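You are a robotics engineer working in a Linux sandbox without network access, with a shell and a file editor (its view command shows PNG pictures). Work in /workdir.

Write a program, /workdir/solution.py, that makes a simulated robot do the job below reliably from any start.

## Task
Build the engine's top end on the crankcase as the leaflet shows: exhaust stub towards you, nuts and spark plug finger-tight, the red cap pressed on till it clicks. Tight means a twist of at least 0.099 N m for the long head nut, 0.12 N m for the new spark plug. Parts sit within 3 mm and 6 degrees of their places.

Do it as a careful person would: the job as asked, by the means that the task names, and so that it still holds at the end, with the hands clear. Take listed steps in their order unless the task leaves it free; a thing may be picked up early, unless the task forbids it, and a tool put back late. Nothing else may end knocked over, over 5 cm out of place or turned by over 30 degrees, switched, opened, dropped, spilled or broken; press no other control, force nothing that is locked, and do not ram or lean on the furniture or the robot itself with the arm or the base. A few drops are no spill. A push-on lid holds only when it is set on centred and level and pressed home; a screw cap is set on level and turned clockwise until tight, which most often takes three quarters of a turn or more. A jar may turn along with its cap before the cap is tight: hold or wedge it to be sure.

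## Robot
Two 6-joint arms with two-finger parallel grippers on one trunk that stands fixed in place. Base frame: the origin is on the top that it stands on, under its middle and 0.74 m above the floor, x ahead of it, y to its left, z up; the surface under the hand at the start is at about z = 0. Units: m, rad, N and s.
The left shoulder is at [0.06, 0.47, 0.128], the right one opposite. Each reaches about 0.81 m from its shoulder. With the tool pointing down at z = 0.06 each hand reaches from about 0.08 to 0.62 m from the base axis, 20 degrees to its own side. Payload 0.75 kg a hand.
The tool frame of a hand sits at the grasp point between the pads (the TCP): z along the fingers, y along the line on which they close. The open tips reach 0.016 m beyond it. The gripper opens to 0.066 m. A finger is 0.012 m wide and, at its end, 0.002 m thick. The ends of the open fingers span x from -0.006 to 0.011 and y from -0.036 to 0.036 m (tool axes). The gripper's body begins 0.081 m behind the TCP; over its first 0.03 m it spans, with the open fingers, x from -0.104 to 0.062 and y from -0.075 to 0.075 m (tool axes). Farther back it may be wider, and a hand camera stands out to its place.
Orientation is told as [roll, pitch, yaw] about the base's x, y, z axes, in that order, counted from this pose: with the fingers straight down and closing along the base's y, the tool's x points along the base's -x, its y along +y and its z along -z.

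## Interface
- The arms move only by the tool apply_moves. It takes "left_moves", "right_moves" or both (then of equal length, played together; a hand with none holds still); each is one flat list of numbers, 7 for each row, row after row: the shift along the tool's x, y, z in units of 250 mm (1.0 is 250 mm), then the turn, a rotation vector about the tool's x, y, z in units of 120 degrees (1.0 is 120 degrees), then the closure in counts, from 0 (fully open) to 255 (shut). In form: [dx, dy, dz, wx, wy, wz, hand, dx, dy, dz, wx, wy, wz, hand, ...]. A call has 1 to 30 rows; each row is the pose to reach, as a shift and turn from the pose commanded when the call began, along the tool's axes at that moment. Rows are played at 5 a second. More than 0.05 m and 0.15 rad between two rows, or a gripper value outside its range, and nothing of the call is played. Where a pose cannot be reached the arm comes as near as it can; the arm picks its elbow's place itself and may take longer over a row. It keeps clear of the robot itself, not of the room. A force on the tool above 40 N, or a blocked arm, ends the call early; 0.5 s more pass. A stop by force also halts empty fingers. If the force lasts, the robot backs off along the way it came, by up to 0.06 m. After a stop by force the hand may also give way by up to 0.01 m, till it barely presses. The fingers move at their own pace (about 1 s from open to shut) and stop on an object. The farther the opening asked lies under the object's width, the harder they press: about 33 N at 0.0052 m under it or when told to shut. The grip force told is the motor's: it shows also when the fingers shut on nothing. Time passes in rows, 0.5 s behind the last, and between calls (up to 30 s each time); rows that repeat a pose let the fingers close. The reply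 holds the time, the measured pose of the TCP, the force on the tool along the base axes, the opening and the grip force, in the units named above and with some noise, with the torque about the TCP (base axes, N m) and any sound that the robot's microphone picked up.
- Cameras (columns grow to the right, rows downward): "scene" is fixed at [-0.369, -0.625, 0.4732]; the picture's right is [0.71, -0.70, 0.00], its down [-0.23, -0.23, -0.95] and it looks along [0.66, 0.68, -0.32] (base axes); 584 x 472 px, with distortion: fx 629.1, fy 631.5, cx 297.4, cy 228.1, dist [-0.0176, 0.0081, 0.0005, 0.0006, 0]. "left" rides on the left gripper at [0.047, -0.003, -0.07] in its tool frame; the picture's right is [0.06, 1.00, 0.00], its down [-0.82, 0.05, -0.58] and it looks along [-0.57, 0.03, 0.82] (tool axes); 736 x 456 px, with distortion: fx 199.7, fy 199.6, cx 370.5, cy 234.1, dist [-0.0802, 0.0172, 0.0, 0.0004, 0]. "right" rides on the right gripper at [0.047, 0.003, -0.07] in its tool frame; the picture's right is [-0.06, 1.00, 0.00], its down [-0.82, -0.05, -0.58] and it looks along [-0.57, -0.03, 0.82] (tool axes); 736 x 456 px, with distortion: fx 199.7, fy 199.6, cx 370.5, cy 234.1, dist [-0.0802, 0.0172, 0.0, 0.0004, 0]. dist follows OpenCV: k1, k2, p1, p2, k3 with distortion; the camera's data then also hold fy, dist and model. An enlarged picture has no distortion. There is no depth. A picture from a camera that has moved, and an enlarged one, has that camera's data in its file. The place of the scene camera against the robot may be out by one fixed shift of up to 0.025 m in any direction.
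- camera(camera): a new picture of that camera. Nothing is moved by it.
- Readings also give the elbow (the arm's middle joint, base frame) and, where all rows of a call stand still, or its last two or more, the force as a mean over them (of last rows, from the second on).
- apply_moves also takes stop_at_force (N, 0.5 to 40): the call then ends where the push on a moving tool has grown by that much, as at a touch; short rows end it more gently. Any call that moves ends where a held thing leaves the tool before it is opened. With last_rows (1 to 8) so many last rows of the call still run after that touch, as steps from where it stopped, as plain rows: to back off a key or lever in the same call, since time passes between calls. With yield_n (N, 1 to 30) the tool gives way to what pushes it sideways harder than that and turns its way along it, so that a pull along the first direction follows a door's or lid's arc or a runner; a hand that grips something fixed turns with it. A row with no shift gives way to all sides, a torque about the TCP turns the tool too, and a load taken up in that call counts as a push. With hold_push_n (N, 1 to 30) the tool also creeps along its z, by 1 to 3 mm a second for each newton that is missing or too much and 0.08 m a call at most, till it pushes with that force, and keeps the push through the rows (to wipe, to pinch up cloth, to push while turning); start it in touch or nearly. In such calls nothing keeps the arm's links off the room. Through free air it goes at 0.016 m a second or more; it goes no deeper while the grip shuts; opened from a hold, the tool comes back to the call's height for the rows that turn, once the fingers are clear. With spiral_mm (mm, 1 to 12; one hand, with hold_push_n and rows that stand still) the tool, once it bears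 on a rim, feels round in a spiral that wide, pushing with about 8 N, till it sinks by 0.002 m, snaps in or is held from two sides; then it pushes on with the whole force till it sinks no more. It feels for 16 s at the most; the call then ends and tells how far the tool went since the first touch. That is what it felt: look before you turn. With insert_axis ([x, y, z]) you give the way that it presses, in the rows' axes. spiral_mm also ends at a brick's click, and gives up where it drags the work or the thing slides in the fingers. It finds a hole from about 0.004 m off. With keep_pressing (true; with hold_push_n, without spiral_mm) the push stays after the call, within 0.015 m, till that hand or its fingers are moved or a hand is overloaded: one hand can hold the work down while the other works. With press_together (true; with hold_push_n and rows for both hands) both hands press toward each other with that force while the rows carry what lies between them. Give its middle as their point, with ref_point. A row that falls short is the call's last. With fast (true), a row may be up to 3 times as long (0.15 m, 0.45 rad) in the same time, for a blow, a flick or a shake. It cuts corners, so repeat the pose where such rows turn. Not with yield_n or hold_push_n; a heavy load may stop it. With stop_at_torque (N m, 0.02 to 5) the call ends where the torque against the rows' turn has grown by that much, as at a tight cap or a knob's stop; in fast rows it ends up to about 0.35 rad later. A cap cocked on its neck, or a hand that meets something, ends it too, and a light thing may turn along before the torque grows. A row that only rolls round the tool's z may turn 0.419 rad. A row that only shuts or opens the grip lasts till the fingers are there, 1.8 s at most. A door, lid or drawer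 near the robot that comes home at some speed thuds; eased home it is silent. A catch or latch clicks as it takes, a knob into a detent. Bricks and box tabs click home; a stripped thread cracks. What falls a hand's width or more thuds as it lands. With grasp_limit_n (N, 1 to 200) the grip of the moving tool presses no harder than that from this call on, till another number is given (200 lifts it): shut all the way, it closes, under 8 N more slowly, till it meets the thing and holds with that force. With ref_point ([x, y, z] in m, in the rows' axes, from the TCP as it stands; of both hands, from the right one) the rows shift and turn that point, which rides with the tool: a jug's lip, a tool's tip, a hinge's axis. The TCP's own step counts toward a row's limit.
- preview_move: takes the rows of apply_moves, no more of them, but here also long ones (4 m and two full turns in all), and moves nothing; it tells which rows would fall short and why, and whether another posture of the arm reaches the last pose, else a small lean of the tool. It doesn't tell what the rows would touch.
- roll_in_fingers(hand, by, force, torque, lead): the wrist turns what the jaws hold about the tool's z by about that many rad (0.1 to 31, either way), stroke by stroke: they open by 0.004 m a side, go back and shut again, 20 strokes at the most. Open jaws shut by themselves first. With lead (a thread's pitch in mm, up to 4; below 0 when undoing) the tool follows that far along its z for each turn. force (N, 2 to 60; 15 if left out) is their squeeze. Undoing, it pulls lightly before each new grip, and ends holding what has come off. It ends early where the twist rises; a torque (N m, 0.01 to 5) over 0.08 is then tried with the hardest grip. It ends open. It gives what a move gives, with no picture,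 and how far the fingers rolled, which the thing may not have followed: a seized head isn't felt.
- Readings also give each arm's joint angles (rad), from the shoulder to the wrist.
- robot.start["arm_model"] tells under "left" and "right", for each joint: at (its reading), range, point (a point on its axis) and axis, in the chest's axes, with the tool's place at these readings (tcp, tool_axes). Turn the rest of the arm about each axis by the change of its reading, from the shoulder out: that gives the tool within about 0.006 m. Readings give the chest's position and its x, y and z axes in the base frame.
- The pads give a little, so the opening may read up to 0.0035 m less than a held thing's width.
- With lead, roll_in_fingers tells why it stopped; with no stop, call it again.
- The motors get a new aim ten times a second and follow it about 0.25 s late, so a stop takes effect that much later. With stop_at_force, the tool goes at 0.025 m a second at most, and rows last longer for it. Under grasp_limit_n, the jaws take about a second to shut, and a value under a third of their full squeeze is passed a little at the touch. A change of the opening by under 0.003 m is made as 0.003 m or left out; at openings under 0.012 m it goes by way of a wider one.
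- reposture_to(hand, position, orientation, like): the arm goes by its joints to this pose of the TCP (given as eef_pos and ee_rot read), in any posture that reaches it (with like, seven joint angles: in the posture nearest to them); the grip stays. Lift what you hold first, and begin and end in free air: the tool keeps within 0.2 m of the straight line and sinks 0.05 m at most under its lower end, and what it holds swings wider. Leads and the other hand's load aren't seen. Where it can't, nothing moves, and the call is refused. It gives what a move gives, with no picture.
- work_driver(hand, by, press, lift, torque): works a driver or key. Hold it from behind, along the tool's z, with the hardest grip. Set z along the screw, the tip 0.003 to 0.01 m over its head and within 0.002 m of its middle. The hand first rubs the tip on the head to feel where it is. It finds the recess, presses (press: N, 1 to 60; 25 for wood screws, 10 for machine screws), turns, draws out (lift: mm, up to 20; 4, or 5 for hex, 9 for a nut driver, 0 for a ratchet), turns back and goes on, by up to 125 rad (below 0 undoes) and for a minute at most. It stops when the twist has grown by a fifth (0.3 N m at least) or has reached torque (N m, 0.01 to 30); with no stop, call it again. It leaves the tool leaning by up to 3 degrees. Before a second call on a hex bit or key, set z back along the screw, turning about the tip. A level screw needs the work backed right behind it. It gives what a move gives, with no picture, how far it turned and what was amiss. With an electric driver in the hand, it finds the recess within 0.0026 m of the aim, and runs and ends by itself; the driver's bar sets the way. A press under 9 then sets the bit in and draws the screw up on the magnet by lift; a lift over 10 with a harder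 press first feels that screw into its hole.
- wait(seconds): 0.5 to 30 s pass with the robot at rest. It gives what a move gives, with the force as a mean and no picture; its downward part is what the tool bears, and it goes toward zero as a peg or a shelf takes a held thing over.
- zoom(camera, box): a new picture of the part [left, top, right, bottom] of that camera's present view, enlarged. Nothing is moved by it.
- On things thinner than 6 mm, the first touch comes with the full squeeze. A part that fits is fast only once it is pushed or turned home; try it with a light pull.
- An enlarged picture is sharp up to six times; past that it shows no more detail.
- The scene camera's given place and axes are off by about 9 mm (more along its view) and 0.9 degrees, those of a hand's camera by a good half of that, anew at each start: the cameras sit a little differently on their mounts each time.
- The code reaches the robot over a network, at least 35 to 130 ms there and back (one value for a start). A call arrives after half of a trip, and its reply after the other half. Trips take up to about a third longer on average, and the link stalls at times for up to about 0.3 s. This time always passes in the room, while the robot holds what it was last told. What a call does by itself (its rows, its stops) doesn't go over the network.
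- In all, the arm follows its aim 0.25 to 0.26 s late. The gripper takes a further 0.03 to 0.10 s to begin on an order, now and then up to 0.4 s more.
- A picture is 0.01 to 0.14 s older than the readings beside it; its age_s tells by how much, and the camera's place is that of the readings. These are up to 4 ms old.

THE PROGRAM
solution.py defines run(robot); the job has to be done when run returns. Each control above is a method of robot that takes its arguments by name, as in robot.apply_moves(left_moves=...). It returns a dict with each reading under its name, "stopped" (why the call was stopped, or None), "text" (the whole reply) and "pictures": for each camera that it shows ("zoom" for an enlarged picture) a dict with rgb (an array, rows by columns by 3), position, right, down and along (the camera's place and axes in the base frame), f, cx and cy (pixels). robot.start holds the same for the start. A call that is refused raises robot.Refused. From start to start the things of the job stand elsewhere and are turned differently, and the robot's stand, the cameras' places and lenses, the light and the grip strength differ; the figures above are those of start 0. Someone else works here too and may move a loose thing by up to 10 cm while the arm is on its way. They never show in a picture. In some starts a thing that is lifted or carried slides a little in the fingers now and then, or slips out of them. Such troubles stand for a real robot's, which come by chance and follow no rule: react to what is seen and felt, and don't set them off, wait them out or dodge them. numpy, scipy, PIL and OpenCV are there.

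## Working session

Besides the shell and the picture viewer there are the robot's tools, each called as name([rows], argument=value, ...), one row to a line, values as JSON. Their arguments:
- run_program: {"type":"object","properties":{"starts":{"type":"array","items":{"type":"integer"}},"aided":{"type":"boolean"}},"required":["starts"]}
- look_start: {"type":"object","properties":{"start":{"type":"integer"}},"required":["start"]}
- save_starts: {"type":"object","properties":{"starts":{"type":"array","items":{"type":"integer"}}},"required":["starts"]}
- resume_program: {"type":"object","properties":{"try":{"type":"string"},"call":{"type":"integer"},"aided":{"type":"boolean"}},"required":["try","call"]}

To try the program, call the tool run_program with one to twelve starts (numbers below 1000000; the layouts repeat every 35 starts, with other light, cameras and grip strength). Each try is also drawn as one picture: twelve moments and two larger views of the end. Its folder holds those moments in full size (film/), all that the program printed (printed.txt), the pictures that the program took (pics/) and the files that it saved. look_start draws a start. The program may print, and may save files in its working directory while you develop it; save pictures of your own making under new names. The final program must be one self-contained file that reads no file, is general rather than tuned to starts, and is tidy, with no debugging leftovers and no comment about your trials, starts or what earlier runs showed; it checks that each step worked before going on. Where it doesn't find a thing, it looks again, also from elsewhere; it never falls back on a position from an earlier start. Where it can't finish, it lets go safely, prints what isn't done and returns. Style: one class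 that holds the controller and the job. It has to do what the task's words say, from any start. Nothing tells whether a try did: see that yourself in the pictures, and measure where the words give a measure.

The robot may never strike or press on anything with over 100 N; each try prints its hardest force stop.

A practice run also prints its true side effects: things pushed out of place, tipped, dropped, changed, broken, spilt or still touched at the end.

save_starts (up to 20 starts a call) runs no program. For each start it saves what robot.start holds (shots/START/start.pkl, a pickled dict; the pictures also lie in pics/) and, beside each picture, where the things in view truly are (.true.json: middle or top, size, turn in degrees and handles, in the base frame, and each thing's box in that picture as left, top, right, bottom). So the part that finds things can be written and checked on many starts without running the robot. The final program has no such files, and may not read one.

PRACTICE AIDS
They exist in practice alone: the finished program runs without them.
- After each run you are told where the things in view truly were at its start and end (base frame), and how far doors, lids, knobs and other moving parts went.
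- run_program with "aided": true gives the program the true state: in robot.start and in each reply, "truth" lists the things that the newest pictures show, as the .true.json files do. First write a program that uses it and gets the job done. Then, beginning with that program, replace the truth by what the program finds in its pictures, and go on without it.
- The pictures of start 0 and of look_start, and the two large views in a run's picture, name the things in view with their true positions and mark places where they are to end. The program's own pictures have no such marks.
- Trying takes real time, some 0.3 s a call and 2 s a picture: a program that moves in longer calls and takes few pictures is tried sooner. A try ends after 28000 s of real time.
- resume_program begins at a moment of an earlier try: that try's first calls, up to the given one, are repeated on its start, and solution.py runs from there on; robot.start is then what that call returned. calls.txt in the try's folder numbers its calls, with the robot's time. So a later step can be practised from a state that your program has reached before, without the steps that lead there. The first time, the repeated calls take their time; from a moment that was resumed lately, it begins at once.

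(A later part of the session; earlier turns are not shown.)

```bash
cd /workdir; cat src/c_arm.py src/d_calib.py
```

```text
class EngineBuilder:
    """The controller of the two arms and the job that they do."""

    def __init__(self, robot):
        self.robot = robot
        self.reading = robot.start
        self.arms = {}
        for hand in SIDE:
            told = self.told_pose(hand)
            shot = robot.start["pictures"][hand]
            self.arms[hand] = Record(aim=told, closure=0, errors=np.zeros(len(ERROR_SPREAD)), held=None, grip=None,
                                     lag=np.zeros((2, 6)), lens=self.lens_of(shot),
                                     mount=inverse(told) @ self.told_camera(shot))
        self.things = [thing("mast", frame(), fixed=True)]
        self.things += [thing("arm base", frame(shoulder_of(hand) * [1, 1, 0]), fixed=True) for hand in SIDE]
        self.engine = None
        self.spares = []
        self.doubts = []
        self.trying, self.failed = [], []
        self.slipped = self.fallen = None
        self.heard = ""
        self.dice = np.random.default_rng(0)

    def note(self, *words):
        pass

    # ---- readings and the arms' own errors ----

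    def told_pose(self, hand):
        axes = Rotation.from_euler("xyz", self.reading[hand + "_ee_rot"]).as_matrix() @ POINT_DOWN
        return frame(self.reading[hand + "_eef_pos"], axes)

    @staticmethod
    def told_camera(shot):
        axes = np.array([shot["right"], shot["down"], shot["along"]], float).T
        return frame(shot["position"], Rotation.from_matrix(axes).as_matrix())

    @staticmethod
    def joint_signs(hand):
        return np.array([-SIDE[hand], 1, 1, -SIDE[hand], 1, -SIDE[hand]])

    def told_joints(self, hand):
        return np.delete(self.reading[hand + "_joint angles"], 2) * self.joint_signs(hand)

    def joint_errors(self, hand, q, errors=None):
        """What the joints truly stand off their readings: fixed offsets, and sag under the arm's weight."""
        errors = self.arms[hand].errors if errors is None else errors
        pose, elbow, wrist = linkage(hand, q)
        out = np.array([np.cos(q[0]), np.sin(q[0]), 0])
        bend = np.zeros(6)
        bend[1] = errors[12] * ((wrist - shoulder_of(hand)) @ out - 0.4) / 0.4
        bend[2] = errors[13] * ((wrist - elbow) @ out - 0.28) / 0.28
        bend[4] = errors[14] * (about_z(q[0]) @ about_y(q[1] + q[2]) @ about_z(q[3]))[:, 1] @ np.cross(UP, pose[:3, 2])
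        return errors[:6] + bend

    def footing(self, hand, errors=None):
        """How the arm's base is shifted and tilted."""
        errors = self.arms[hand].errors if errors is None else errors
        return frame(shoulder_of(hand) + errors[15:18], turn([*errors[18:20], 0])) @ frame(-shoulder_of(hand))

    def true_tool(self, hand, q, errors=None):
        return self.footing(hand, errors) @ tool_at(hand, q + self.joint_errors(hand, q, errors))

    def true_camera(self, hand, q, errors=None):
        errors = self.arms[hand].errors if errors is None else errors
        return self.true_tool(hand, q, errors) @ nudged(self.arms[hand].mount, errors[6:12])

    def tool(self, hand):
        """Where the tool truly is."""
        return self.true_tool(hand, self.told_joints(hand))

    def joints_for(self, hand, pose):
        """The joint readings at which the tool truly has this pose."""
        q = joints_at(hand, inverse(self.footing(hand)) @ pose)
        return q - self.joint_errors(hand, q - self.arms[hand].errors[:6])

    # ---- moving ----

    def order(self, control, **arguments):
        self.reading = control(**arguments)
        self.heard += str(self.reading.get("heard") or "")

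    def play(self, hand, path, **options):
        """Plays joint readings as rows; tells why the arm was stopped, or None."""
        arm = self.arms[hand]
        poses = [tool_at(hand, q) for q in path]
        for first in range(0, len(poses), 30):
            rows = []
            for pose in poses[first:first + 30]:
                step = inverse(arm.aim) @ pose
                rows += [*step[:3, 3] / 0.25, *turn_of(step[:3, :3]) / np.radians(120), arm.closure]
            self.order(self.robot.apply_moves, **{hand + "_moves": [float(v) for v in rows]}, **options)
            arm.aim = pose
            if self.reading["stopped"]:
                arm.aim = tool_at(hand, self.aim_for(hand, self.told_joints(hand), 0))
                self.note("stopped", hand, self.reading["stopped"])
                return self.reading["stopped"]
            if "out of reach" in self.reading["text"]:
                self.note("OUT OF REACH", path[-1])
                self.anchor(hand, self.aim_for(hand, self.told_joints(hand), 0))
                return "out of reach"
        return None

    def anchor(self, hand, q):
        """Sends an arm to joint readings in absolute terms, so that its commanded pose is known again."""
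        pose = tool_at(hand, q)
        like = np.insert(q * self.joint_signs(hand), 2, 0.0)
        angles = Rotation.from_matrix(pose[:3, :3] @ POINT_DOWN).as_euler("xyz")
        self.order(self.robot.reposture_to, hand=hand, position=pose[:3, 3].tolist(), orientation=angles.tolist(), like=like.tolist())
        self.arms[hand].aim = pose

    def rows_along(self, hand, corners, pace=1.0):
        """Joint readings from the present aim through the corners, spaced so that each makes one row."""
        last = joints_at(hand, self.arms[hand].aim)
        rows = []
        for corner in corners:
            count = 1
            while True:
                leg = [last + (corner - last) * k / count for k in range(count + 1)]
                poses = [tool_at(hand, q) for q in leg]
                steps = np.array([step_between(a, b) for a, b in zip(poses, poses[1:])])
                excess = max(np.linalg.norm(steps[:, :3], axis=1).max() / 0.046,
                             np.linalg.norm(steps[:, 3:], axis=1).max() / 0.14,
                             np.abs(corner - last).max() / count / 0.2) / pace
                if excess <= 1:
                    break
                count = max(count + 1, int(count * excess))
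            rows += leg[1:]
            last = corner
        return rows

    # ---- pictures ----

    @staticmethod
    def lens_of(shot):
        height, width = np.shape(shot["rgb"])[:2]
        return dict(fx=shot["f"], fy=shot.get("fy", shot["f"]), cx=shot["cx"], cy=shot["cy"], dist=shot.get("dist"),
                    size=np.array([width, height]))

    def picture(self, hand, box=None):
        if box is None:
            shot = self.robot.camera(camera=hand)["pictures"][hand]
        else:
            shot = self.robot.zoom(camera=hand, box=[int(round(v)) for v in box])["pictures"]["zoom"]
        q = self.told_joints(hand)
        return Record(rgb=np.asarray(shot["rgb"], np.uint8), hand=hand, joints=q, pose=self.true_camera(hand, q),
                      fingers=fingers_of(self.tool(hand), self.opening(hand) + 4 * MM * (self.arms[hand].held is not None)),
                      **self.lens_of(shot))

    def view(self, hand, q=None):
        """What a hand's camera would see at the joint readings q, or sees now."""
        return Record(pose=self.true_camera(hand, self.told_joints(hand) if q is None else q), **self.arms[hand].lens)

    def close_up(self, hand, points, margin):
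        """An enlarged picture that shows the points and a margin round them."""
        view = self.view(hand)
        pixels = project(view, np.reshape(points, (-1, 1, 3)) + margin * np.r_[view.pose[:3, :2].T, -view.pose[:3, :2].T])
        pixels = np.clip(pixels.reshape(-1, 2), 0, view.size)
        share = np.clip((np.ptp(pixels, axis=0) / view.size).max(), 1 / 6, 1)
        corner = np.clip((pixels.min(0) + pixels.max(0)) / 2 - share * view.size / 2, 0, (1 - share) * view.size)
        return self.picture(hand, [*corner, *(corner + share * view.size)])

    # ---- calibration on the bench top's pattern ----

    def survey_poses(self, hand):
        """Tool poses high over the bench that see all of it and turn every joint."""
        stations = [(0.30, 0.46, 0.25, 0, 10, 0), (0.41, 0.46, 0.26, 20, 10, -20), (0.42, 0.38, 0.27, 30, 5, -140),
                    (0.42, 0.26, 0.27, 25, -20, -130), (0.40, 0.10, 0.26, 10, -20, -30), (0.31, 0.20, 0.29, 0, 20, 40),
                    (0.30, 0.06, 0.26, 0, -15, 20), (0.20, 0.06, 0.26, -5, -15, -60), (0.17, 0.10, 0.25, -25, -5, -130),
                    (0.16, 0.24, 0.25, -10, 0, -170), (0.24, 0.20, 0.27, 0, -40, -120), (0.32, 0.28, 0.29, 45, -10, -10),
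                    (0.22, 0.30, 0.28, -15, 15, 50), (0.14, 0.22, 0.27, -30, 10, 0), (0.30, 0.36, 0.27, 25, 35, -60)]
        poses = []
        for x, y, z, ahead, outward, yaw in stations:
            lean = turn(np.radians([outward * SIDE[hand], -ahead, 0]))
            poses.append(frame([x, y * SIDE[hand], z], lean @ about_z(np.radians(yaw) * SIDE[hand]) @ POINT_DOWN))
        return poses

    def park_pose(self, hand):
        return frame([0.27, 0.47 * SIDE[hand], 0.28], POINT_DOWN)

    def swing_to(self, hand, pose):
        q = self.joints_for(hand, pose)
        self.play(hand, self.rows_along(hand, [q]) + [q])

    def survey(self):
        pictures = []
        for hand in SIDE:
            self.swing_to(hand, self.park_pose(hand))
        for hand in SIDE:
            for pose in self.survey_poses(hand):
                self.swing_to(hand, pose)
                pictures.append(self.picture(hand))
            self.swing_to(hand, self.park_pose(hand))
        return pictures

    @staticmethod
    def tint(rgb):
        """Colour without brightness: the logarithms of red and of blue over green."""
        level = np.log(rgb.astype(np.float32) + 6)
        return np.stack([level[..., 0] - level[..., 1], level[..., 2] - level[..., 1]], -1)

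    def bench_mask(self, picture):
        tint = self.tint(cv2.GaussianBlur(picture.rgb, (0, 0), 1.0))
        return np.linalg.norm(tint - self.arms[picture.hand].bench_tint, axis=-1) < 0.14

    def learn_bench_tint(self, hand, pictures):
        """The bench's green is the commonest colour in the upper part of a hand's pictures."""
        tints = np.concatenate([self.tint(cv2.GaussianBlur(p.rgb[:170, 150:-150], (0, 0), 1.5))[::3, ::3].reshape(-1, 2)
                                for p in pictures if p.hand == hand])
        counts, reds, blues = np.histogram2d(*tints.T, bins=100, range=[[-1, 1], [-1, 1]])
        red, blue = np.unravel_index(cv2.GaussianBlur(counts, (0, 0), 2).argmax(), counts.shape)
        self.arms[hand].bench_tint = np.float32([reds[red] + 0.01, blues[blue] + 0.01])

    def bench_pattern(self, picture, grid):
        """The bench's mottling as seen from above, where it shows, and how finely it is resolved there."""
        rays = grid - picture.pose[:3, 3].astype(np.float32)
        distance = np.linalg.norm(rays, axis=-1)
        steep = picture.pose[2, 3] / distance
        pixels = project(picture, grid)
        clear = cv2.erode(self.bench_mask(picture).astype(np.uint8), np.ones((5, 5), np.uint8))
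        mask = (sample(clear, pixels) * (rays @ picture.pose[:3, 2] > 0.4 * distance) * (steep > 0.42)).astype(np.float32)
        level = sample(np.log(picture.rgb.mean(-1, dtype=np.float32) + 5), pixels) * mask
        fine, coarse = (cv2.GaussianBlur(level, (0, 0), s) / (cv2.GaussianBlur(mask, (0, 0), s) + 1e-4) for s in (1.2, 6))
        return np.clip(fine - coarse, -0.12, 0.12) * mask, mask, steep / distance

    def match_patches(self, pictures, reach):
        """Finds the same patches of bench in several pictures: their places, and each sighting's ray."""
        cell, half = 1.5 * MM, 16
        x, y = np.meshgrid(np.arange(0.66, -0.06, -cell), np.arange(0.62, -0.62, -cell), indexing="ij")
        grid = np.stack([x, y, 0 * x], -1).astype(np.float32)
        edge = half + reach + 1
        spots = np.s_[edge:-edge:18, edge:-edge:18]
        patterns, covers, merits = [], [], []
        for picture in pictures:
            pattern, mask, detail = self.bench_pattern(picture, grid)
            patterns.append((pattern * 1000).astype(np.int8))
            covers.append(cv2.blur(mask, (2 * half + 1, 2 * half + 1))[spots])
            merits.append(detail[spots] * covers[-1] ** 4)
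        covers, merits = np.array(covers) > 0.75, np.array(merits)
        places, sightings = [], []
        for a, b in np.argwhere(covers.sum(0) >= 2):
            i, j = edge + 18 * a, edge + 18 * b
            best = np.argmax(merits[:, a, b] * covers[:, a, b])
            patch = patterns[best][i - half:i + half + 1, j - half:j + half + 1].astype(np.float32)
            found = [(best, np.zeros(2))]
            for k in np.flatnonzero(covers[:, a, b]):
                window = patterns[k][i - edge + 1:i + edge, j - edge + 1:j + edge].astype(np.float32)
                fit = cv2.matchTemplate(window, patch, cv2.TM_CCOEFF_NORMED)
                r, c = np.unravel_index(fit.argmax(), fit.shape)
                if k != best and fit[r, c] > 0.55 and 0 < r < 2 * reach and 0 < c < 2 * reach:
                    found.append((k, np.array([r + peak_offset(*fit[r - 1:r + 2, c]),
                                               c + peak_offset(*fit[r, c - 1:c + 2])]) - reach))
            if len(found) > 1:
                for k, offset in found:
                    ray = grid[i, j] - [*(offset * cell), 0] - pictures[k].pose[:3, 3]
                    sightings.append((k, len(places), *unit(ray) @ pictures[k].pose[:3, :3]))
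                places.append(grid[i, j, :2])
        if len(places) < 30:
            raise Trouble("the bench top shows too little pattern to calibrate the arms on")
        return np.array(places, float), np.array(sightings)

    def adjust_errors(self, pictures, places, sightings, noise):
        """Bundle adjustment of the arms' errors, a little play for each picture, and the patches' places."""
        view, place = sightings[:, 0].astype(int), sightings[:, 1].astype(int)
        count, hands, each = len(pictures), list(SIDE), len(ERROR_SPREAD)
        spread = np.r_[ERROR_SPREAD, ERROR_SPREAD, np.tile([0.25 * MM] * 3 + [0.001] * 3, count)]
        values = np.r_[self.arms["left"].errors, self.arms["right"].errors, np.zeros(6 * count)]
        for k in range(12):
            chain = np.zeros((6 * count, len(values)))
            chain[:, 2 * each:] = np.eye(6 * count)
            for n, picture in enumerate(pictures):
                first = each * hands.index(picture.hand)
                errors = values[first:first + each]
                pose = self.true_camera(picture.hand, picture.joints, errors)
                picture.pose = nudged(pose, values[2 * each + 6 * n:][:6])
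                if k % 4 == 0:
                    picture.slopes = np.array([step_between(pose, self.true_camera(picture.hand, picture.joints, errors + d))
                                               for d in 1e-5 * np.eye(each)]).T / 1e-5
                chain[6 * n:6 * n + 6, first:first + each] = picture.slopes
            poses = np.array([picture.pose for picture in pictures])[view]
            seen = np.einsum("nij,nj->ni", poses[:, :3, :3], sightings[:, 2:])
            across = unit(np.cross(seen, UP))
            tangents = np.stack([across, np.cross(seen, across) / np.abs(seen[:, 2:])], 1)
            rays = np.c_[places[place], np.zeros(len(place))] - poses[:, :3, 3]
            distance = np.linalg.norm(rays, axis=1)[:, None, None]
            miss = np.einsum("nki,ni->nk", tangents, unit(rays))
            by_place = (tangents - miss[..., None] * unit(rays)[:, None]) / distance
            size = np.linalg.norm(miss, axis=1)
            weight = 1 / noise / np.sqrt(1 + (size / max(noise, 0.03 * 0.6 ** k)) ** 2)
            slopes = np.concatenate([-by_place, np.cross(tangents, unit(rays)[:, None]), by_place[..., :2]], 2)
            columns = np.c_[6 * view[:, None] + np.arange(6), 6 * count + 2 * place[:, None] + np.arange(2)]
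            jacobian = sparse.csr_matrix(((slopes * weight[:, None, None]).ravel(),
                                          (np.repeat(np.arange(2 * len(view)), 8), np.repeat(columns, 2, 0).ravel())),
                                         shape=(2 * len(view), 6 * count + 2 * len(places)))
            jacobian = jacobian @ sparse.block_diag([chain, sparse.eye(2 * len(places))], "csr")
            prior = np.r_[1 / spread ** 2, np.ones(2 * len(places))]
            gradient = jacobian.T @ (miss * weight[:, None]).ravel() + prior * np.r_[values, np.zeros(2 * len(places))]
            step = -sparse.linalg.spsolve((jacobian.T @ jacobian + sparse.diags(prior)).tocsc(), gradient)
            values += step[:len(values)]
            places += step[len(values):].reshape(-1, 2)
        self.arms["left"].errors, self.arms["right"].errors = values[:each], values[each:2 * each]
        self.note("calib", len(places), len(view), np.median(size).round(5), (size < 0.004).mean().round(2),
                  "play", (values[2 * each:].reshape(-1, 6).std(0) * 1e3).round(2))
        return np.mean(size < 0.004)

    def calibrate(self, pictures):
        for hand in SIDE:
            self.learn_bench_tint(hand, pictures)
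        for reach, noise in ((26, 0.006), (12, 0.003), (4, 0.0016)):
            agreement = self.adjust_errors(pictures, *self.match_patches(pictures, reach), noise)
        return agreement > 0.6
```

```bash
cd /workdir; cat src/e_sight.py
```

```text
    # ---- fitting a thing's edges to pictures ----

    @staticmethod
    def visible_edges(item, picture, others, reach):
        """The edge points that a picture shows of a thing, with their directions along and across."""
        eye, edges = picture.pose[:3, 3], item.shape.edges
        places, along, radius = carry(item.pose, edges[:, :3]), edges[:, 3:6] @ item.pose[:3, :3].T, edges[:, 6:]
        towards = eye - places
        towards -= along * (towards * along).sum(1, keepdims=True)
        share = np.minimum(np.abs(radius) / np.linalg.norm(towards, axis=1, keepdims=True), 1)
        places = places + np.abs(radius) * share * unit(towards) + radius * np.sqrt(1 - share ** 2) * np.cross(along, unit(towards))
        rays = unit(places - eye)
        pixels = project(picture, places)
        across = np.cross(rays, along)
        shown = ((pixels > 4).all(1) & (pixels < picture.size - 4).all(1) & (rays @ picture.pose[:3, 2] > 0.4)
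                 & (np.linalg.norm(across, axis=1) > 0.15))
        blockers = [(item, -0.3 * MM)] + [(finger, 0.5 * MM) for finger in picture.fingers]
        for blocker, growth in blockers + [(other, min(reach / 3, 1.0 * MM)) for other in others]:
            shown[shown] = ~hidden_by(blocker, eye, places[shown] - rays[shown] * max(0, 3 * growth), growth)
        return places[shown], along[shown], unit(across[shown])

    @staticmethod
    def edge_peaks(picture, places, along, across, offsets):
        """How clear an edge lies at each offset across each edge point, and its exact offset."""
        step = offsets[1] - offsets[0]
        pixel = np.median((places - picture.pose[:3, 3]) @ picture.pose[:3, 2]) / picture.fx
        span = max(step, 1.1 * pixel, 0.14 * MM)
        spots = places[:, None] + across[:, None] * offsets[:, None]
        pixels = [project(picture, spots + sign * span * across[:, None] + slide * span * along[:, None])
                  for sign in (1, -1) for slide in (-1.2, 1.2)]
        low = np.clip(np.min(pixels, (0, 1, 2)) - 8, 0, picture.size - 2).astype(int)
        high = np.clip(np.max(pixels, (0, 1, 2)) + 8, low + 2, picture.size).astype(int)
        patch = np.log(picture.rgb[low[1]:high[1], low[0]:high[0]].astype(np.float32) + 14)
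        patch = cv2.GaussianBlur(patch, (0, 0), 0.6 * span / pixel)
        a, b, c, d = (sample(patch, p - low, cv2.BORDER_REPLICATE) for p in pixels)
        change = (a + b - c - d) / 2
        contrast = np.sqrt(change.mean(-1) ** 2 + 5 * change.var(-1))
        before, after = np.roll(contrast, 1, 1), np.roll(contrast, -1, 1)
        peak = (contrast > before) & (contrast >= after)
        peak[:, [0, -1]] = False
        exact = offsets + step * np.clip(peak_offset(before, contrast, after), -0.5, 0.5)
        return peak * contrast ** 2 / (contrast ** 2 + 0.09 ** 2), exact, pixel

    def fit(self, item, pictures, play, reach, others=()):
        """Moves a thing, within its play, onto the edges in the pictures; tells what share of its own they bear out."""
        start, middle = item.pose, middle_of(item)
        amounts = np.zeros(play.shape[1])
        trials = np.random.default_rng(0).uniform(-1, 1, (1500, len(amounts)))
        trials *= np.linspace(0, 1, len(trials))[:, None] ** 0.25
        support = 0.0
        for reach in (reach, *np.geomspace(reach, 1.2 * MM, 2 + int(np.log2(reach / MM)))):
            offsets = np.linspace(-reach, reach, 33)
            found = []
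            for picture in pictures:
                places, along, across = self.visible_edges(item, picture, others, reach)
                if len(places) > 3:
                    strength, exact, pixel = self.edge_peaks(picture, places, along, across, offsets)
                    slopes = np.c_[across, np.cross(places - middle_of(item), across)] @ play
                    found.append((strength, exact, slopes, np.full((len(places), 1), max(reach / 8, 0.2 * MM, 0.5 * pixel))))
            if not found:
                return 0.0
            strength, exact, slopes, width = (np.concatenate(part) for part in zip(*found))
            change = np.zeros(len(amounts))
            if reach > 2 * MM:
                table = cv2.GaussianBlur(strength.astype(np.float32), (13, 1), 1.8)
                table = np.pad(table - table.mean(1, keepdims=True), ((0, 0), (1, 1)))[::1 + len(table) // 400]
                steps = trials * np.minimum(2.5, 0.5 * reach / (slopes.std(0) + np.abs(slopes.mean(0)) + 1e-9))
                columns = np.rint(slopes[::1 + len(slopes) // 400] @ steps.T * 16 / reach).astype(int) + 17
                merit = np.take_along_axis(table, np.clip(columns, 0, 34), 1).mean(0)
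                change = steps[np.argmax(merit - 0.0015 * ((amounts + steps) ** 2).sum(1))]
            for _ in range(5):
                miss = exact - (slopes @ change)[:, None]
                likely = strength * np.exp(-0.5 * (miss / width) ** 2)
                weight = likely / (likely.sum(1, keepdims=True) + 0.15) / (3 * width) ** 2
                normal = slopes.T @ (slopes * weight.sum(1, keepdims=True)) + np.eye(len(amounts))
                change = change + np.linalg.solve(normal, slopes.T @ (weight * miss).sum(1) - amounts - change)
            amounts += change
            item.pose = nudged(frame(middle), play @ amounts) @ frame(-middle) @ start
            support = likely.max(1).sum() / max(len(likely), 0.25 * len(item.shape.edges) * len(pictures))
        return support
```

```bash
cd /workdir; cat src/f_chart.py
```

```text
    # ---- finding the things ----

    @staticmethod
    def unblocked(picture, blockers):
        """A mask of the pixels that show neither the fingers nor anything high of the blockers."""
        mask = np.ones(picture.rgb.shape[:2], np.uint8)
        clouds = [carry(finger.pose, FINGER_BALLS[:, :3]) for finger in picture.fingers]
        for cloud in clouds + [carry(item.pose, solid) for item in blockers for solid in item.shape.solids]:
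            ahead = cloud[unit(cloud - picture.pose[:3, 3]) @ picture.pose[:3, 2] > 0.2]
            if len(ahead) > 2 and cloud[:, 2].max() > 9.5 * MM:
                cv2.fillConvexPoly(mask, cv2.convexHull(project(picture, ahead).astype(np.int32)), 0)
        return cv2.erode(mask, np.ones((3, 3), np.uint8))

    def chart(self, pictures, cell, height, blockers=()):
        """The bench from above: the cells' places, the logarithm of their colour over the bench's, and their edges' run."""
        x, y = np.meshgrid(np.arange(*BENCH_AREA[:2], cell), np.arange(*BENCH_AREA[2:], cell), indexing="ij")
        grid = np.stack([x, y, np.full(x.shape, height)], -1).astype(np.float32)
        total, weights = np.zeros(grid.shape, np.float32), np.full(x.shape, 1e-7, np.float32)
        for picture in pictures:
            clear = self.unblocked(picture, blockers)
            level = np.log(picture.rgb.astype(np.float32) + 6)
            bench = self.bench_mask(picture) & (clear > 0)
            if bench.sum() < 500:
                continue
            part = np.s_[:, slice(*np.searchsorted(y[0], picture.pose[1, 3] + np.array([-0.3, 0.3])))]
            rays = grid[part] - picture.pose[:3, 3].astype(np.float32)
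            distance = np.linalg.norm(rays, axis=-1)
            pixels = project(picture, grid[part])
            weight = sample(clear, pixels) * (rays @ picture.pose[:3, 2] > 0.4 * distance)
            weight = cv2.erode(weight.astype(np.float32), np.ones((3, 3))) * (rays[..., 2] / distance) ** 16 * (0.3 / distance) ** 2
            total[part] += sample(level - np.median(level[bench][::7], 0), pixels) * weight[..., None]
            weights[part] += weight
        colours, seen = total / weights[..., None], cv2.erode(np.float32(weights > 1e-4), np.ones((3, 3)))
        smooth = cv2.GaussianBlur(colours, (0, 0), 0.7)
        doubled = ((np.gradient(smooth, axis=0) + 1j * np.gradient(smooth, axis=1)) ** 2).sum(-1) * seen
        doubled /= np.abs(doubled) + 0.02
        return Record(grid=grid, cell=cell, colours=colours, seen=seen,
                      edges=cv2.GaussianBlur(np.float32(np.stack([doubled.real, doubled.imag], -1)), (0, 0), 0.7))

    @staticmethod
    def best_views(pictures, point, count):
        """The pictures that show a point most nearly from above."""
        def merit(picture):
            eye, pixel = picture.pose[:3, 3], project(picture, point)
            if (pixel < 25).any() or (pixel > picture.size - 25).any() or unit(point - eye) @ picture.pose[:3, 2] < 0.4:
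                return 0.0
            covered = any(hidden_by(finger, eye, point[None], 5 * MM)[0] for finger in picture.fingers)
            return 0.0 if covered else unit(eye - point)[2] ** 3 * picture.fx / np.linalg.norm(eye - point)
        return [picture for picture in sorted(pictures, key=merit, reverse=True)[:count] if merit(picture) > 0]

    @staticmethod
    def matches(chart, field, stencil, yaws, count, apart):
        """The places and turns at which a stencil (a function of the turn) best matches a field of the chart."""
        best, best_yaw = np.full(field.shape[:2], -1.0, np.float32), np.zeros(field.shape[:2])
        for yaw in yaws:
            template = stencil(yaw)
            half = len(template) // 2
            match = cv2.matchTemplate(cv2.copyMakeBorder(field, *[half] * 4, cv2.BORDER_CONSTANT), template, cv2.TM_CCORR)
            best_yaw[match > best] = yaw
            best = np.maximum(best, match)
        found = []
        for _ in range(count):
            i, j = np.unravel_index(best.argmax(), best.shape)
            found.append((best[i, j], chart.grid[i, j, :2].astype(float), best_yaw[i, j]))
            cv2.circle(best, (int(j), int(i)), int(apart / chart.cell), -1.0, -1)
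        return found

    def outline_matches(self, kind, chart, count):
        """Where a large thing's edges best match those of the chart."""
        height, depth, alike = LARGE[kind]
        edges = SHAPES[kind].edges
        edges = edges[(np.abs(edges[:, 2] / MM - height) < depth + 0.1) & (edges[:, 6] == 0)]
        half = int(np.linalg.norm(edges[:, :2], axis=1).max() / chart.cell) + 2

        def stencil(yaw):
            rows, columns = np.rint(edges[:, :3] @ about_z(yaw).T / chart.cell).astype(int).T[:2] + half
            across = 2 * (np.arctan2(edges[:, 4], edges[:, 3]) + yaw) + np.pi
            template = np.zeros((2 * half + 1, 2 * half + 1, 2), np.float32)
            np.add.at(template, (rows, columns), np.c_[np.cos(across), np.sin(across)] / len(edges))
            return template

        return self.matches(chart, chart.edges, stencil, np.arange(0, 2 * np.pi / alike, min(0.07, 2.0 / half)), count, 0.04)

    @staticmethod
    def draw(canvas, item, corner, cell, value, solids=slice(None)):
        """Paints a thing, as seen from above, on a chart's field."""
        for solid in item.shape.solids[solids]:
            spots = (carry(item.pose, solid)[:, 1::-1] - corner[1::-1]) / cell
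            cv2.fillConvexPoly(canvas, cv2.convexHull(np.rint(spots * 16).astype(np.int32)), value, shift=4)
        return canvas

    def patch_matches(self, kind, lying, chart, field, count):
        """Where a small thing's outline is best filled by a field of the chart, with nothing round it."""
        half = int((SHAPES[kind].radius + 5 * MM) / chart.cell)

        def stencil(yaw):
            item = thing(kind, frame(axes=about_z(yaw) @ about_y(lying * np.pi / 2)) @ frame(-SHAPES[kind].middle))
            inside = self.draw(np.zeros((2 * half + 1,) * 2, np.float32), item, np.full(2, -half * chart.cell), chart.cell, 1.0)
            around = cv2.dilate(inside, np.ones((7, 7))) - cv2.dilate(inside, np.ones((3, 3)))
            return inside / inside.sum() - around / around.sum()

        yaws = np.arange(0, np.pi * (1 + (kind == "plug")), np.pi / 18) if lying else [0.0]
        return self.matches(chart, field, stencil, yaws, count, 0.014)

    def ground(self, points):
        """The height of the bench, the crankcase's plate or the board under the points."""
        heights = np.zeros(len(points))
        for item in self.things:
            if item.kind in ("crankcase", "board"):
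                extent = item.shape.solids[0].max(0)
                heights[(np.abs(carry(inverse(item.pose), points)[:, :2]) < extent[:2]).all(1)] = extent[2]
        return heights

    def resting(self, kind, place, yaw, lying=False, roll=0.0):
        """A small thing as it comes to rest with its middle over a place."""
        edges, options = SHAPES[kind].edges, []
        for pitch in np.radians(np.arange(-30, 31, 2) if lying else [0]):
            pose = frame([*place, 0], about_z(yaw) @ about_y(lying * np.pi / 2 + pitch) @ about_z(roll)) @ frame(-SHAPES[kind].middle)
            points = carry(pose, edges[:, :3])
            lift = (self.ground(points) - points[:, 2] + lying * np.abs(edges[:, 6])).max()
            weight = carry(pose, SHAPES[kind].middle * (0.75 if kind == "plug" else 1))[2]
            options.append((lift + weight + 4 * MM * abs(pitch), shifted(pose, lift * UP)))
        return thing(kind, min(options, key=lambda option: option[0])[1])

    @staticmethod
    def play_of(item, shift):
        """How far a resting thing may be off, given how far its place may be."""
        if is_askew(item):
            return freedom([shift] * 3, [1.5 * shift] * 3)
        if is_upright(item):
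            return freedom([shift, shift, min(shift, 1)], [0, 0, 0 if item.kind in ("dowel", "washer", "cap") else 1.5 * shift])
        axis = item.pose[:3, 2]
        level = unit(np.cross(UP, axis))
        leaning = 1 + 2 * (abs(axis[2]) > 0.05)
        return freedom([shift, shift, min(shift, 1)], [2 * leaning * (item.kind in ("nut", "plug")), leaning, 2 * shift],
                       np.c_[axis, level, np.cross(axis, level)])

    def best_fit(self, rivals, pictures, shift=3):
        """Of several guesses at a thing, the one that the pictures bear out best."""
        views = self.best_views(pictures, middle_of(rivals[0]), 3)
        for item in rivals:
            others = [other for other in self.things if np.linalg.norm(middle_of(other) - middle_of(item)) < other.shape.radius + 0.1]
            item.support = self.fit(item, views, self.play_of(item, shift), 2 * shift * MM, others) if views else 0.3
        return max(rivals, key=lambda item: item.support)

    def find_fixtures(self, pictures):
        """Finds the crankcase and the leaflet, which stay where they are."""
        self.things = self.things[:3]
        for kind in ("leaflet", "crankcase"):
            _, place, yaw = self.outline_matches(kind, self.chart(pictures, 2 * MM, LARGE[kind][0] * MM), 1)[0]
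            self.things.append(thing(kind, frame([*place, 0], about_z(yaw + np.pi * (np.cos(yaw) < 0))), fixed=True))
        self.engine = self.things[-1]
        support = self.fit(self.engine, self.best_views(pictures, middle_of(self.engine), 6), freedom([3, 3, 0], [0, 0, 3]), 6 * MM)
        self.note("engine", support, self.engine.pose[:3, 3], self.engine.pose[1, 0])
        if support < 0.3:
            raise Trouble("the crankcase was not found")

    def is_taken(self, item):
        """Whether a thing would lie in another one."""
        middle = middle_of(item)
        return any(distance_to(other, middle[None])[0] < (-3 * MM if other.kind == "board" else 3 * MM) for other in self.things)

    def stub_likeness(self, barrel, pictures):
        """How much the place of the exhaust stub has the colour of the barrel's top."""
        stub = carry(barrel.pose, np.array([(x, y, 45) for x in (-52, -58, -64) for y in (-6, 0, 6)]) * MM)
        top = carry(barrel.pose, np.c_[circle(30), np.full(75, 70)] * MM)
        likeness = [0.0]
        for picture in self.best_views(pictures, stub[4], 4):
            shown = ~hidden_by(thing("barrel", barrel.pose @ frame(axes=about_z(np.pi))), picture.pose[:3, 3], stub)
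            if shown.any():
                tints = [self.tint(sample(picture.rgb, project(picture, points)[None]))[0] for points in (stub[shown], top)]
                likeness += [*np.exp(-np.sum((tints[0] - np.median(tints[1], 0)) ** 2, -1) / 0.15 ** 2)]
        return np.mean(likeness)

    def has_own_colour(self, item, pictures):
        """Whether a gasket is seen to be copper or grey, as its kind is; the other things need no such test."""
        if "gasket" not in item.kind:
            return True
        band = carry(item.pose, np.c_[circle(27), np.full(67, 2)] * MM)
        warmth = []
        for picture in self.best_views(pictures, middle_of(item), 3):
            tints = self.tint(sample(picture.rgb, project(picture, band)[None]))[0] - self.arms[picture.hand].bench_tint
            warmth += [*tints @ [1, -1]]
        self.note("warmth", item.kind, np.median(warmth or [0]))
        return bool(warmth) and (np.median(warmth) > 0.45) == (item.kind == "head gasket")

    def find_level(self, kind, pictures):
        """A large thing that stands level on the bench, the board or its holder, or None."""
        raised = 15 * MM * ("gasket" in kind)
        chart = self.chart(pictures, 2 * MM, LARGE[kind][0] * MM + raised, self.things)
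        for match, place, yaw in self.outline_matches(kind, chart, 3):
            yaws = yaw + np.arange(0, 2 * np.pi, {"board": np.pi, "barrel": np.pi / 2}.get(kind, 2 * np.pi))
            feet = {raised, self.ground(np.array([[*place, 0]]))[0] * (kind != "board")}
            rivals = [thing(kind, frame([*place, foot], about_z(turned))) for turned in yaws for foot in feet]
            if match < 0.3 or self.is_taken(rivals[0]):
                continue
            item = self.best_fit(rivals, pictures)
            if kind == "barrel":
                self.note("stub", [(round(rival.support, 2), round(self.stub_likeness(rival, pictures), 2)) for rival in rivals])
                item = max(rivals, key=lambda rival: rival.support + 0.3 * self.stub_likeness(rival, pictures))
            self.note(kind, round(match, 2), round(item.support, 2), item.pose[:3, 3])
            if item.support > 0.25 and self.has_own_colour(item, pictures):
                return item
        return None

    def unexplained_edges(self, picture):
        """The run of those edges in a picture that belong to no known thing, as complex numbers of twice their angle."""
        smooth = cv2.GaussianBlur(np.log(picture.rgb.astype(np.float32) + 14), (0, 0), 1.2)
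        doubled = ((np.gradient(smooth, axis=1) + 1j * np.gradient(smooth, axis=0)) ** 2).sum(-1)
        doubled /= np.abs(doubled) + 0.003
        mask = self.unblocked(picture, [item for item in self.things if item.shape.height > 0.19 or item.kind == "arm base"])
        for item in self.things:
            if len(item.shape.edges):
                for pixel in project(picture, self.visible_edges(item, picture, self.near(item, picture), 0)[0]):
                    cv2.circle(mask, pixel.astype(int), 3, 0, -1)
        parts = cv2.GaussianBlur(np.float32(np.stack([doubled.real, doubled.imag], -1) * mask[..., None]), (0, 0), 2.5)
        return np.pad(parts[1:-1, 1:-1], ((1, 1), (1, 1), (0, 0))) @ np.complex64([1, 1j])

    @staticmethod
    def edge_merits(edges, places, turns, pictures, fields):
        """How well edge points, put in each of many poses, run along the edges of the pictures."""
        total, count = np.zeros(len(places)), np.zeros(len(places))
        ends = np.float32(np.r_[edges[:, :3], edges[:, :3] + MM * edges[:, 3:6]].T)
        for picture, field in zip(pictures, fields):
            lens = np.float32([[picture.fx, 0, picture.cx], [0, picture.fy, picture.cy], [0, 0, 1]] @ picture.pose[:3, :3].T)
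            seen = ((lens @ turns).reshape(-1, 3) @ ends).reshape(len(places), 3, -1)
            seen += ((places - np.float32(picture.pose[:3, 3])) @ lens.T)[..., None]
            spots, ahead = np.split((seen[:, 0] + 1j * seen[:, 1]) / np.maximum(seen[:, 2], 1e-3), 2, 1)
            columns, rows = np.clip(spots.real, 0, field.shape[1] - 1), np.clip(spots.imag, 0, field.shape[0] - 1)
            found, run = field[(rows + 0.5).astype(int), (columns + 0.5).astype(int)], (ahead - spots) ** 2
            total -= ((found * run.conj()).real / (np.abs(run) + 0.1)).sum(1)
            count += (found != 0).sum(1)
        return total / (count + len(edges))

    def tumbles(self, kind, place, count):
        """Random places and turns in which a thing may have come to rest after a fall over a place."""
        form, dice = SHAPES[kind], self.dice
        tilts = dice.uniform(0, 1, count) ** 1.5 * np.pi / 2
        turns = Rotation.from_euler("ZYZ", np.c_[dice.uniform(0, 2 * np.pi, count), tilts, dice.uniform(0, 2 * np.pi, count)]).as_matrix()
        middles = np.c_[dice.normal(place[:2], 0.06, (count, 2)), np.zeros(count)]
        tops = np.zeros(count)
        for item in self.things:
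            top = carry(item.pose, item.shape.points)[:, 2].max()
            if top < 0.25:
                tops = np.maximum(tops, top * (np.linalg.norm(middles - middle_of(item) * [1, 1, 0], axis=1) < 0.1))
        places = middles - turns @ form.middle
        places[:, 2] = tops * np.maximum(dice.uniform(-0.5, 1.05, count), 0) - (turns[:, 2] @ form.points[::23].T).min(1)
        return np.float32(places), np.float32(turns)

    def find_fallen(self, kind, place, pictures):
        """A large thing in whatever pose it has come to rest after a fall over a place, or None."""
        pictures = sorted(pictures, key=lambda picture: np.linalg.norm(picture.pose[:2, 3] - place[:2]))[:7]
        fields = [self.unexplained_edges(picture) for picture in pictures]
        edges = SHAPES[kind].edges[SHAPES[kind].edges[:, 6] == 0]
        edges = edges[np.linspace(0, len(edges) - 1, 48).astype(int)]

        def fittest(places, turns, each):
            merits = np.concatenate([self.edge_merits(edges, places[k:k + 2000], turns[k:k + 2000], pictures, fields)
                                     for k in range(0, len(places), 2000)])
            order = np.argsort(-merits)[:20 * each]
            cells = np.rint(np.c_[places[order] / 0.015, turns[order, :, 2] / 0.35])
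            order = order[np.sort(np.unique(cells, axis=0, return_index=True)[1])[:each]]
            return places[order], turns[order]

        places, turns = map(np.concatenate, zip(*[fittest(*self.tumbles(kind, place, 50000), 150) for _ in range(12)]))
        for spread, kept in ((5, 400), (3, 150), (2, 40), (1, 12)):
            copies = 90000 // len(places) if spread > 2 else 200
            jolts = self.dice.normal(0, spread, (copies * len(places), 6)) * [0.7 * MM, 0.7 * MM, 1.3 * MM, 0.03, 0.03, 0.025]
            jolts[::copies] = 0
            places, turns = fittest(np.float32(np.repeat(places, copies, 0) + jolts[:, :3]),
                                    np.float32(Rotation.from_rotvec(jolts[:, 3:]).as_matrix() @ np.repeat(turns, copies, 0)), kept)
        rivals = [thing(kind, frame(at, Rotation.from_matrix(axes).as_matrix())) for at, axes in zip(places, turns)]
        for item in rivals:
            item.support = self.fit(item, pictures, freedom([2] * 3, [3] * 3), 4 * MM, self.things)
        self.note("fallen", [(round(item.support, 2), *middle_of(item).round(3), item.pose[2, 2].round(2)) for item in rivals[:6]])
        for item in sorted(rivals, key=lambda item: -item.support):
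            edges = carry(item.pose, item.shape.edges[:, :3])
            depths = np.min([edges[:, 2]] + [distance_to(other, edges) for other in self.things], 0)
            if item.support > 0.25 and np.mean(depths < -4 * MM) < 0.06 and self.has_own_colour(item, pictures):
                return item
        return None

    def find_large(self, kind, pictures):
        item = self.find_level(kind, pictures)
        if self.fallen is not None and self.fallen.kind == kind:
            askew = self.find_fallen(kind, middle_of(self.fallen), pictures)
            if askew is not None and (item is None or askew.support > item.support + 0.06):
                item = askew
        if item is not None:
            self.things.append(item)
            if "gasket" in kind and item.pose[2, 3] > 12 * MM and not is_askew(item):
                holders = [thing("holder", item.pose @ frame(-15 * MM * UP, about_z(yaw))) for yaw in (0, np.pi / 2)]
                self.things.append(self.best_fit(holders, pictures, 1))

    def oddness(self, chart):
        """How much each cell's colour differs from that of the bench, board or plate round it."""
        levels = self.ground(chart.grid.reshape(-1, 3)).reshape(chart.seen.shape)
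        odd = np.zeros(chart.colours.shape, np.float32)
        for level in np.unique(levels):
            inner = (cv2.erode(np.uint8(levels == level), np.ones((3, 3) if level else (7, 7), np.uint8)) * chart.seen) > 0
            if inner.any():
                usual = np.median(chart.colours[inner], 0)
                plain = np.float32(inner & ((chart.colours - usual).std(-1) < 0.08))[..., None]
                local = cv2.blur((chart.colours - usual) * plain, (25, 25)) / (cv2.blur(plain, (25, 25))[..., None] + 0.02)
                odd[inner] = (chart.colours - usual - local)[inner]
        return odd

    def covered(self, chart):
        """The chart's cells that are unseen or show a thing already found."""
        known = 1 - chart.seen
        for item in self.things:
            self.draw(known, item, chart.grid[0, 0], chart.cell, 1.0, slice(item.kind in ("crankcase", "board"), None))
        return cv2.dilate(known, np.ones((3, 3))) > 0

    def find_foreign(self, chart, odd):
        """Takes whatever else is large for an obstacle, and for a tall one where it stands as far back as the leaflet."""
        marked = np.uint8(((odd.std(-1) > 0.07) | (odd.mean(-1) > 0.5)) & (odd.mean(-1) > -0.4) & ~self.covered(chart))
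        marked = cv2.morphologyEx(cv2.morphologyEx(marked, cv2.MORPH_CLOSE, np.ones((3, 3))), cv2.MORPH_OPEN, np.ones((9, 9)))
        count, labels = cv2.connectedComponents(marked)
        for label in range(1, count):
            cells = np.ascontiguousarray(chart.grid[labels == label][:, :2] / MM, np.float32)
            outline = cv2.convexHull(cells)[:, 0]
            if 1400 < len(cells) > 0.5 * cv2.contourArea(outline):
                self.things.append(thing("foreign", frame(), shape([prism(outline, 0, 200 if cells[:, 0].min() > 450 else 30)])))

    @staticmethod
    def without_streaks(field):
        """A field less all in it that is longer than a dowel."""
        streaks = []
        for angle in BEARINGS[:12]:
            reach = np.rint(12 * np.array([np.cos(angle), np.sin(angle)])).astype(int)
            streaks.append(cv2.morphologyEx(field, cv2.MORPH_OPEN, cv2.line(np.zeros((25, 25), np.uint8), 12 - reach, 12 + reach, 1)))
        return field - np.max(streaks, 0)

    def stances(self, kind, place, yaw, lying):
        """The ways in which a small thing may rest at a place, along a line or upright."""
        if not lying:
            return [self.resting(kind, place, yaw + turned) for turned in (0, np.pi / 6)[:1 + (kind in ("nut", "plug"))]]
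        return [self.resting(kind, place, yaw + turned, True, np.pi / 2) for turned in (0, np.pi)[:1 + (kind in ("plug", "cap"))]]

    def find_small(self, kind, count, pictures, chart, odd):
        """Adds the likeliest things of a kind to the known ones, and keeps the next likeliest as spares."""
        tint = chart.colours[..., ::2] - chart.colours[..., 1:2]
        if kind == "dowel":
            field = self.without_streaks(np.maximum(-odd.mean(-1), 0)) / 0.55
        elif kind in ("nut", "plug"):
            field = 1.5 - np.linalg.norm(tint - STEEL_TINT, axis=-1) / 0.14
        else:
            field = 2 * tint[..., 0] - 1.6 if kind == "cap" else odd.std(-1) / 0.12
        field = np.float32(np.where(self.covered(chart), 0.1 if kind == "dowel" else 0.3, np.clip(field, 0, 1)))
        guesses = [(0.5, [thing(kind, board.pose @ frame(np.array([*peg, 19]) * MM))])
                   for board in self.things if board.kind == "board" and kind == "washer" for peg in PEGS]
        for lying in (False, True)[:1 + (kind != "washer")]:
            guesses += [(match, self.stances(kind, place, yaw, lying))
                        for match, place, yaw in self.patch_matches(kind, lying, chart, field, count + 4) if match > 0.2]
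        found = []
        for match, rivals in guesses:
            found.append(self.best_fit(rivals, pictures))
            found[-1].merit = found[-1].support + 0.5 * match - 0.15 * (is_upright(found[-1]) and kind in ("plug", "cap"))
        for item in sorted(found, key=lambda item: -item.merit):
            if not self.is_taken(item):
                (self.things if count > 0 else self.spares).append(item)
                self.note("  found", kind, count, round(item.merit, 2), round(item.support, 2), is_upright(item), middle_of(item))
                count -= 1

    def hover_over(self, place, hands=None):
        """Brings a camera as nearly over a place as one can get; tells whose it is."""
        place = np.array(place[:2], float)
        for hand in hands or sorted(SIDE, key=lambda hand: -SIDE[hand] * place[1]):
            for back in np.arange(0, 0.16, 0.03):
                station, options = place + back * unit([0.25, 0.2 * SIDE[hand]] - place), []
                for height in (0.31, 0.35):
                    for azimuth in np.arange(0, 2 * np.pi, np.pi / 8):
                        axes = about_z(azimuth) @ about_y(0.87) @ POINT_DOWN
                        q = self.reach(hand, frame([*station, height] - axes @ self.arms[hand].mount[:3, 3], axes))
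                        if q is not None and self.gaps(hand, q, FULL_OPENING).min() > 2.5 * TRAVEL_GAP:
                            options.append((np.abs(q - self.told_joints(hand)).sum() + 50 * height, q))
                if options:
                    self.set_opening(hand, FULL_OPENING)
                    self.travel(hand, min(options, key=lambda option: option[0])[1])
                    return hand
        raise Trouble("no camera gets over a place on the bench")

    def look_down(self, hand):
        """An enlarged picture of the bench round the place under a camera."""
        view = self.view(hand)
        corner = np.clip(project(view, view.pose[:3, 3] - UP) - view.size * [0.25, 0.29], 0, view.size / 2)
        return self.picture(hand, [*corner, *(corner + view.size / 2)])

    def inspect_bench(self, shift=(0, 0)):
        return [self.look_down(self.hover_over(np.add(shift, (x, y)), [hand]))
                for hand, rows in (("left", (0.49, 0.33, 0.17)), ("right", (-0.33, -0.16, 0.01)))
                for k, y in enumerate(rows) for x in (0.12, 0.29, 0.46)[::(-1) ** k]]

    def take_stock(self, pictures=None):
        """Finds all loose things anew, and last of its size one that has fallen."""
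        pictures = pictures or self.inspect_bench(self.dice.uniform(-0.04, 0.04, 2))
        if self.fallen is not None:
            pictures += [self.look_down(self.hover_over(middle_of(self.fallen)[:2] + aside)) for aside in circle(0.075)[::5]]
        self.things, self.spares = [item for item in self.things if item.fixed], []
        wanted = {kind: count - sum(item.kind == kind for item in self.things) for kind, count in STOCK.items()}
        for kind in sorted(STOCK, key=lambda kind: self.fallen is not None and self.fallen.kind == kind):
            if wanted[kind] and kind in LARGE:
                self.find_large(kind, pictures)
        chart = self.chart(pictures, 1 * MM, 9 * MM, [item for item in self.things if item.kind != "board"])
        odd = self.oddness(chart)
        self.find_foreign(chart, odd)
        for kind in STOCK:
            if wanted[kind] and kind not in LARGE:
                self.find_small(kind, wanted[kind], pictures, chart, odd)

    def forget(self, item):
        self.things = [other for other in self.things if other is not item]

    def examine(self, item):
        """A thing as a close look from above shows it, or None where it is not there."""
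        place = middle_of(item)
        hand = self.hover_over(place)
        picture = self.close_up(hand, carry(item.pose, item.shape.points), 12 * MM)
        self.forget(item)
        rivals = [item]
        if item.kind in RODS and item.kind != "washer":
            yaw = np.arctan2(item.pose[1, 2], item.pose[0, 2])
            rivals += self.stances(item.kind, place[:2], yaw, False)
            for turned in np.arange(0, np.pi, np.pi / 6) if item.kind == "dowel" else [0] * (not is_upright(item)):
                rivals += self.stances(item.kind, place[:2], yaw + turned, True)
            if item.kind in ("nut", "plug"):
                rivals += [thing(item.kind, pose) for pose in turned_about(item.pose, 18)[1:3]]
        poses = [rival.pose for rival in rivals]
        best = self.best_fit(rivals, [picture], 2)
        if best.support < 0.3:
            best = self.best_fit([thing(item.kind, pose) for pose in poses], [picture], 4)
        best.merit = item.merit
        self.note("examine", item.kind, [round(rival.support, 2) for rival in rivals], is_upright(best), middle_of(best))
        self.show(picture, [best])
        if best.support < 0.3:
            return None
        self.things.append(best)
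        return best

    def trust(self, item):
        """How well a thing was seen, less the times that it could not be taken up there."""
        return item.merit - 0.25 * sum(np.linalg.norm(middle_of(item) - place) < 0.012 for place in self.doubts)

    def locate(self, kind):
        """A loose thing of a kind, seen just now from close by."""
        for attempt in range(4):
            if attempt:
                self.take_stock()
            loose = [item for item in self.things + self.spares if item.kind == kind and not item.fixed]
            for item in sorted(loose, key=self.trust, reverse=True)[:5 if attempt else 1]:
                self.spares = [other for other in self.spares if other is not item]
                found = self.examine(item)
                if found is not None:
                    return found
        raise Trouble(f"no loose {kind} was found")
```

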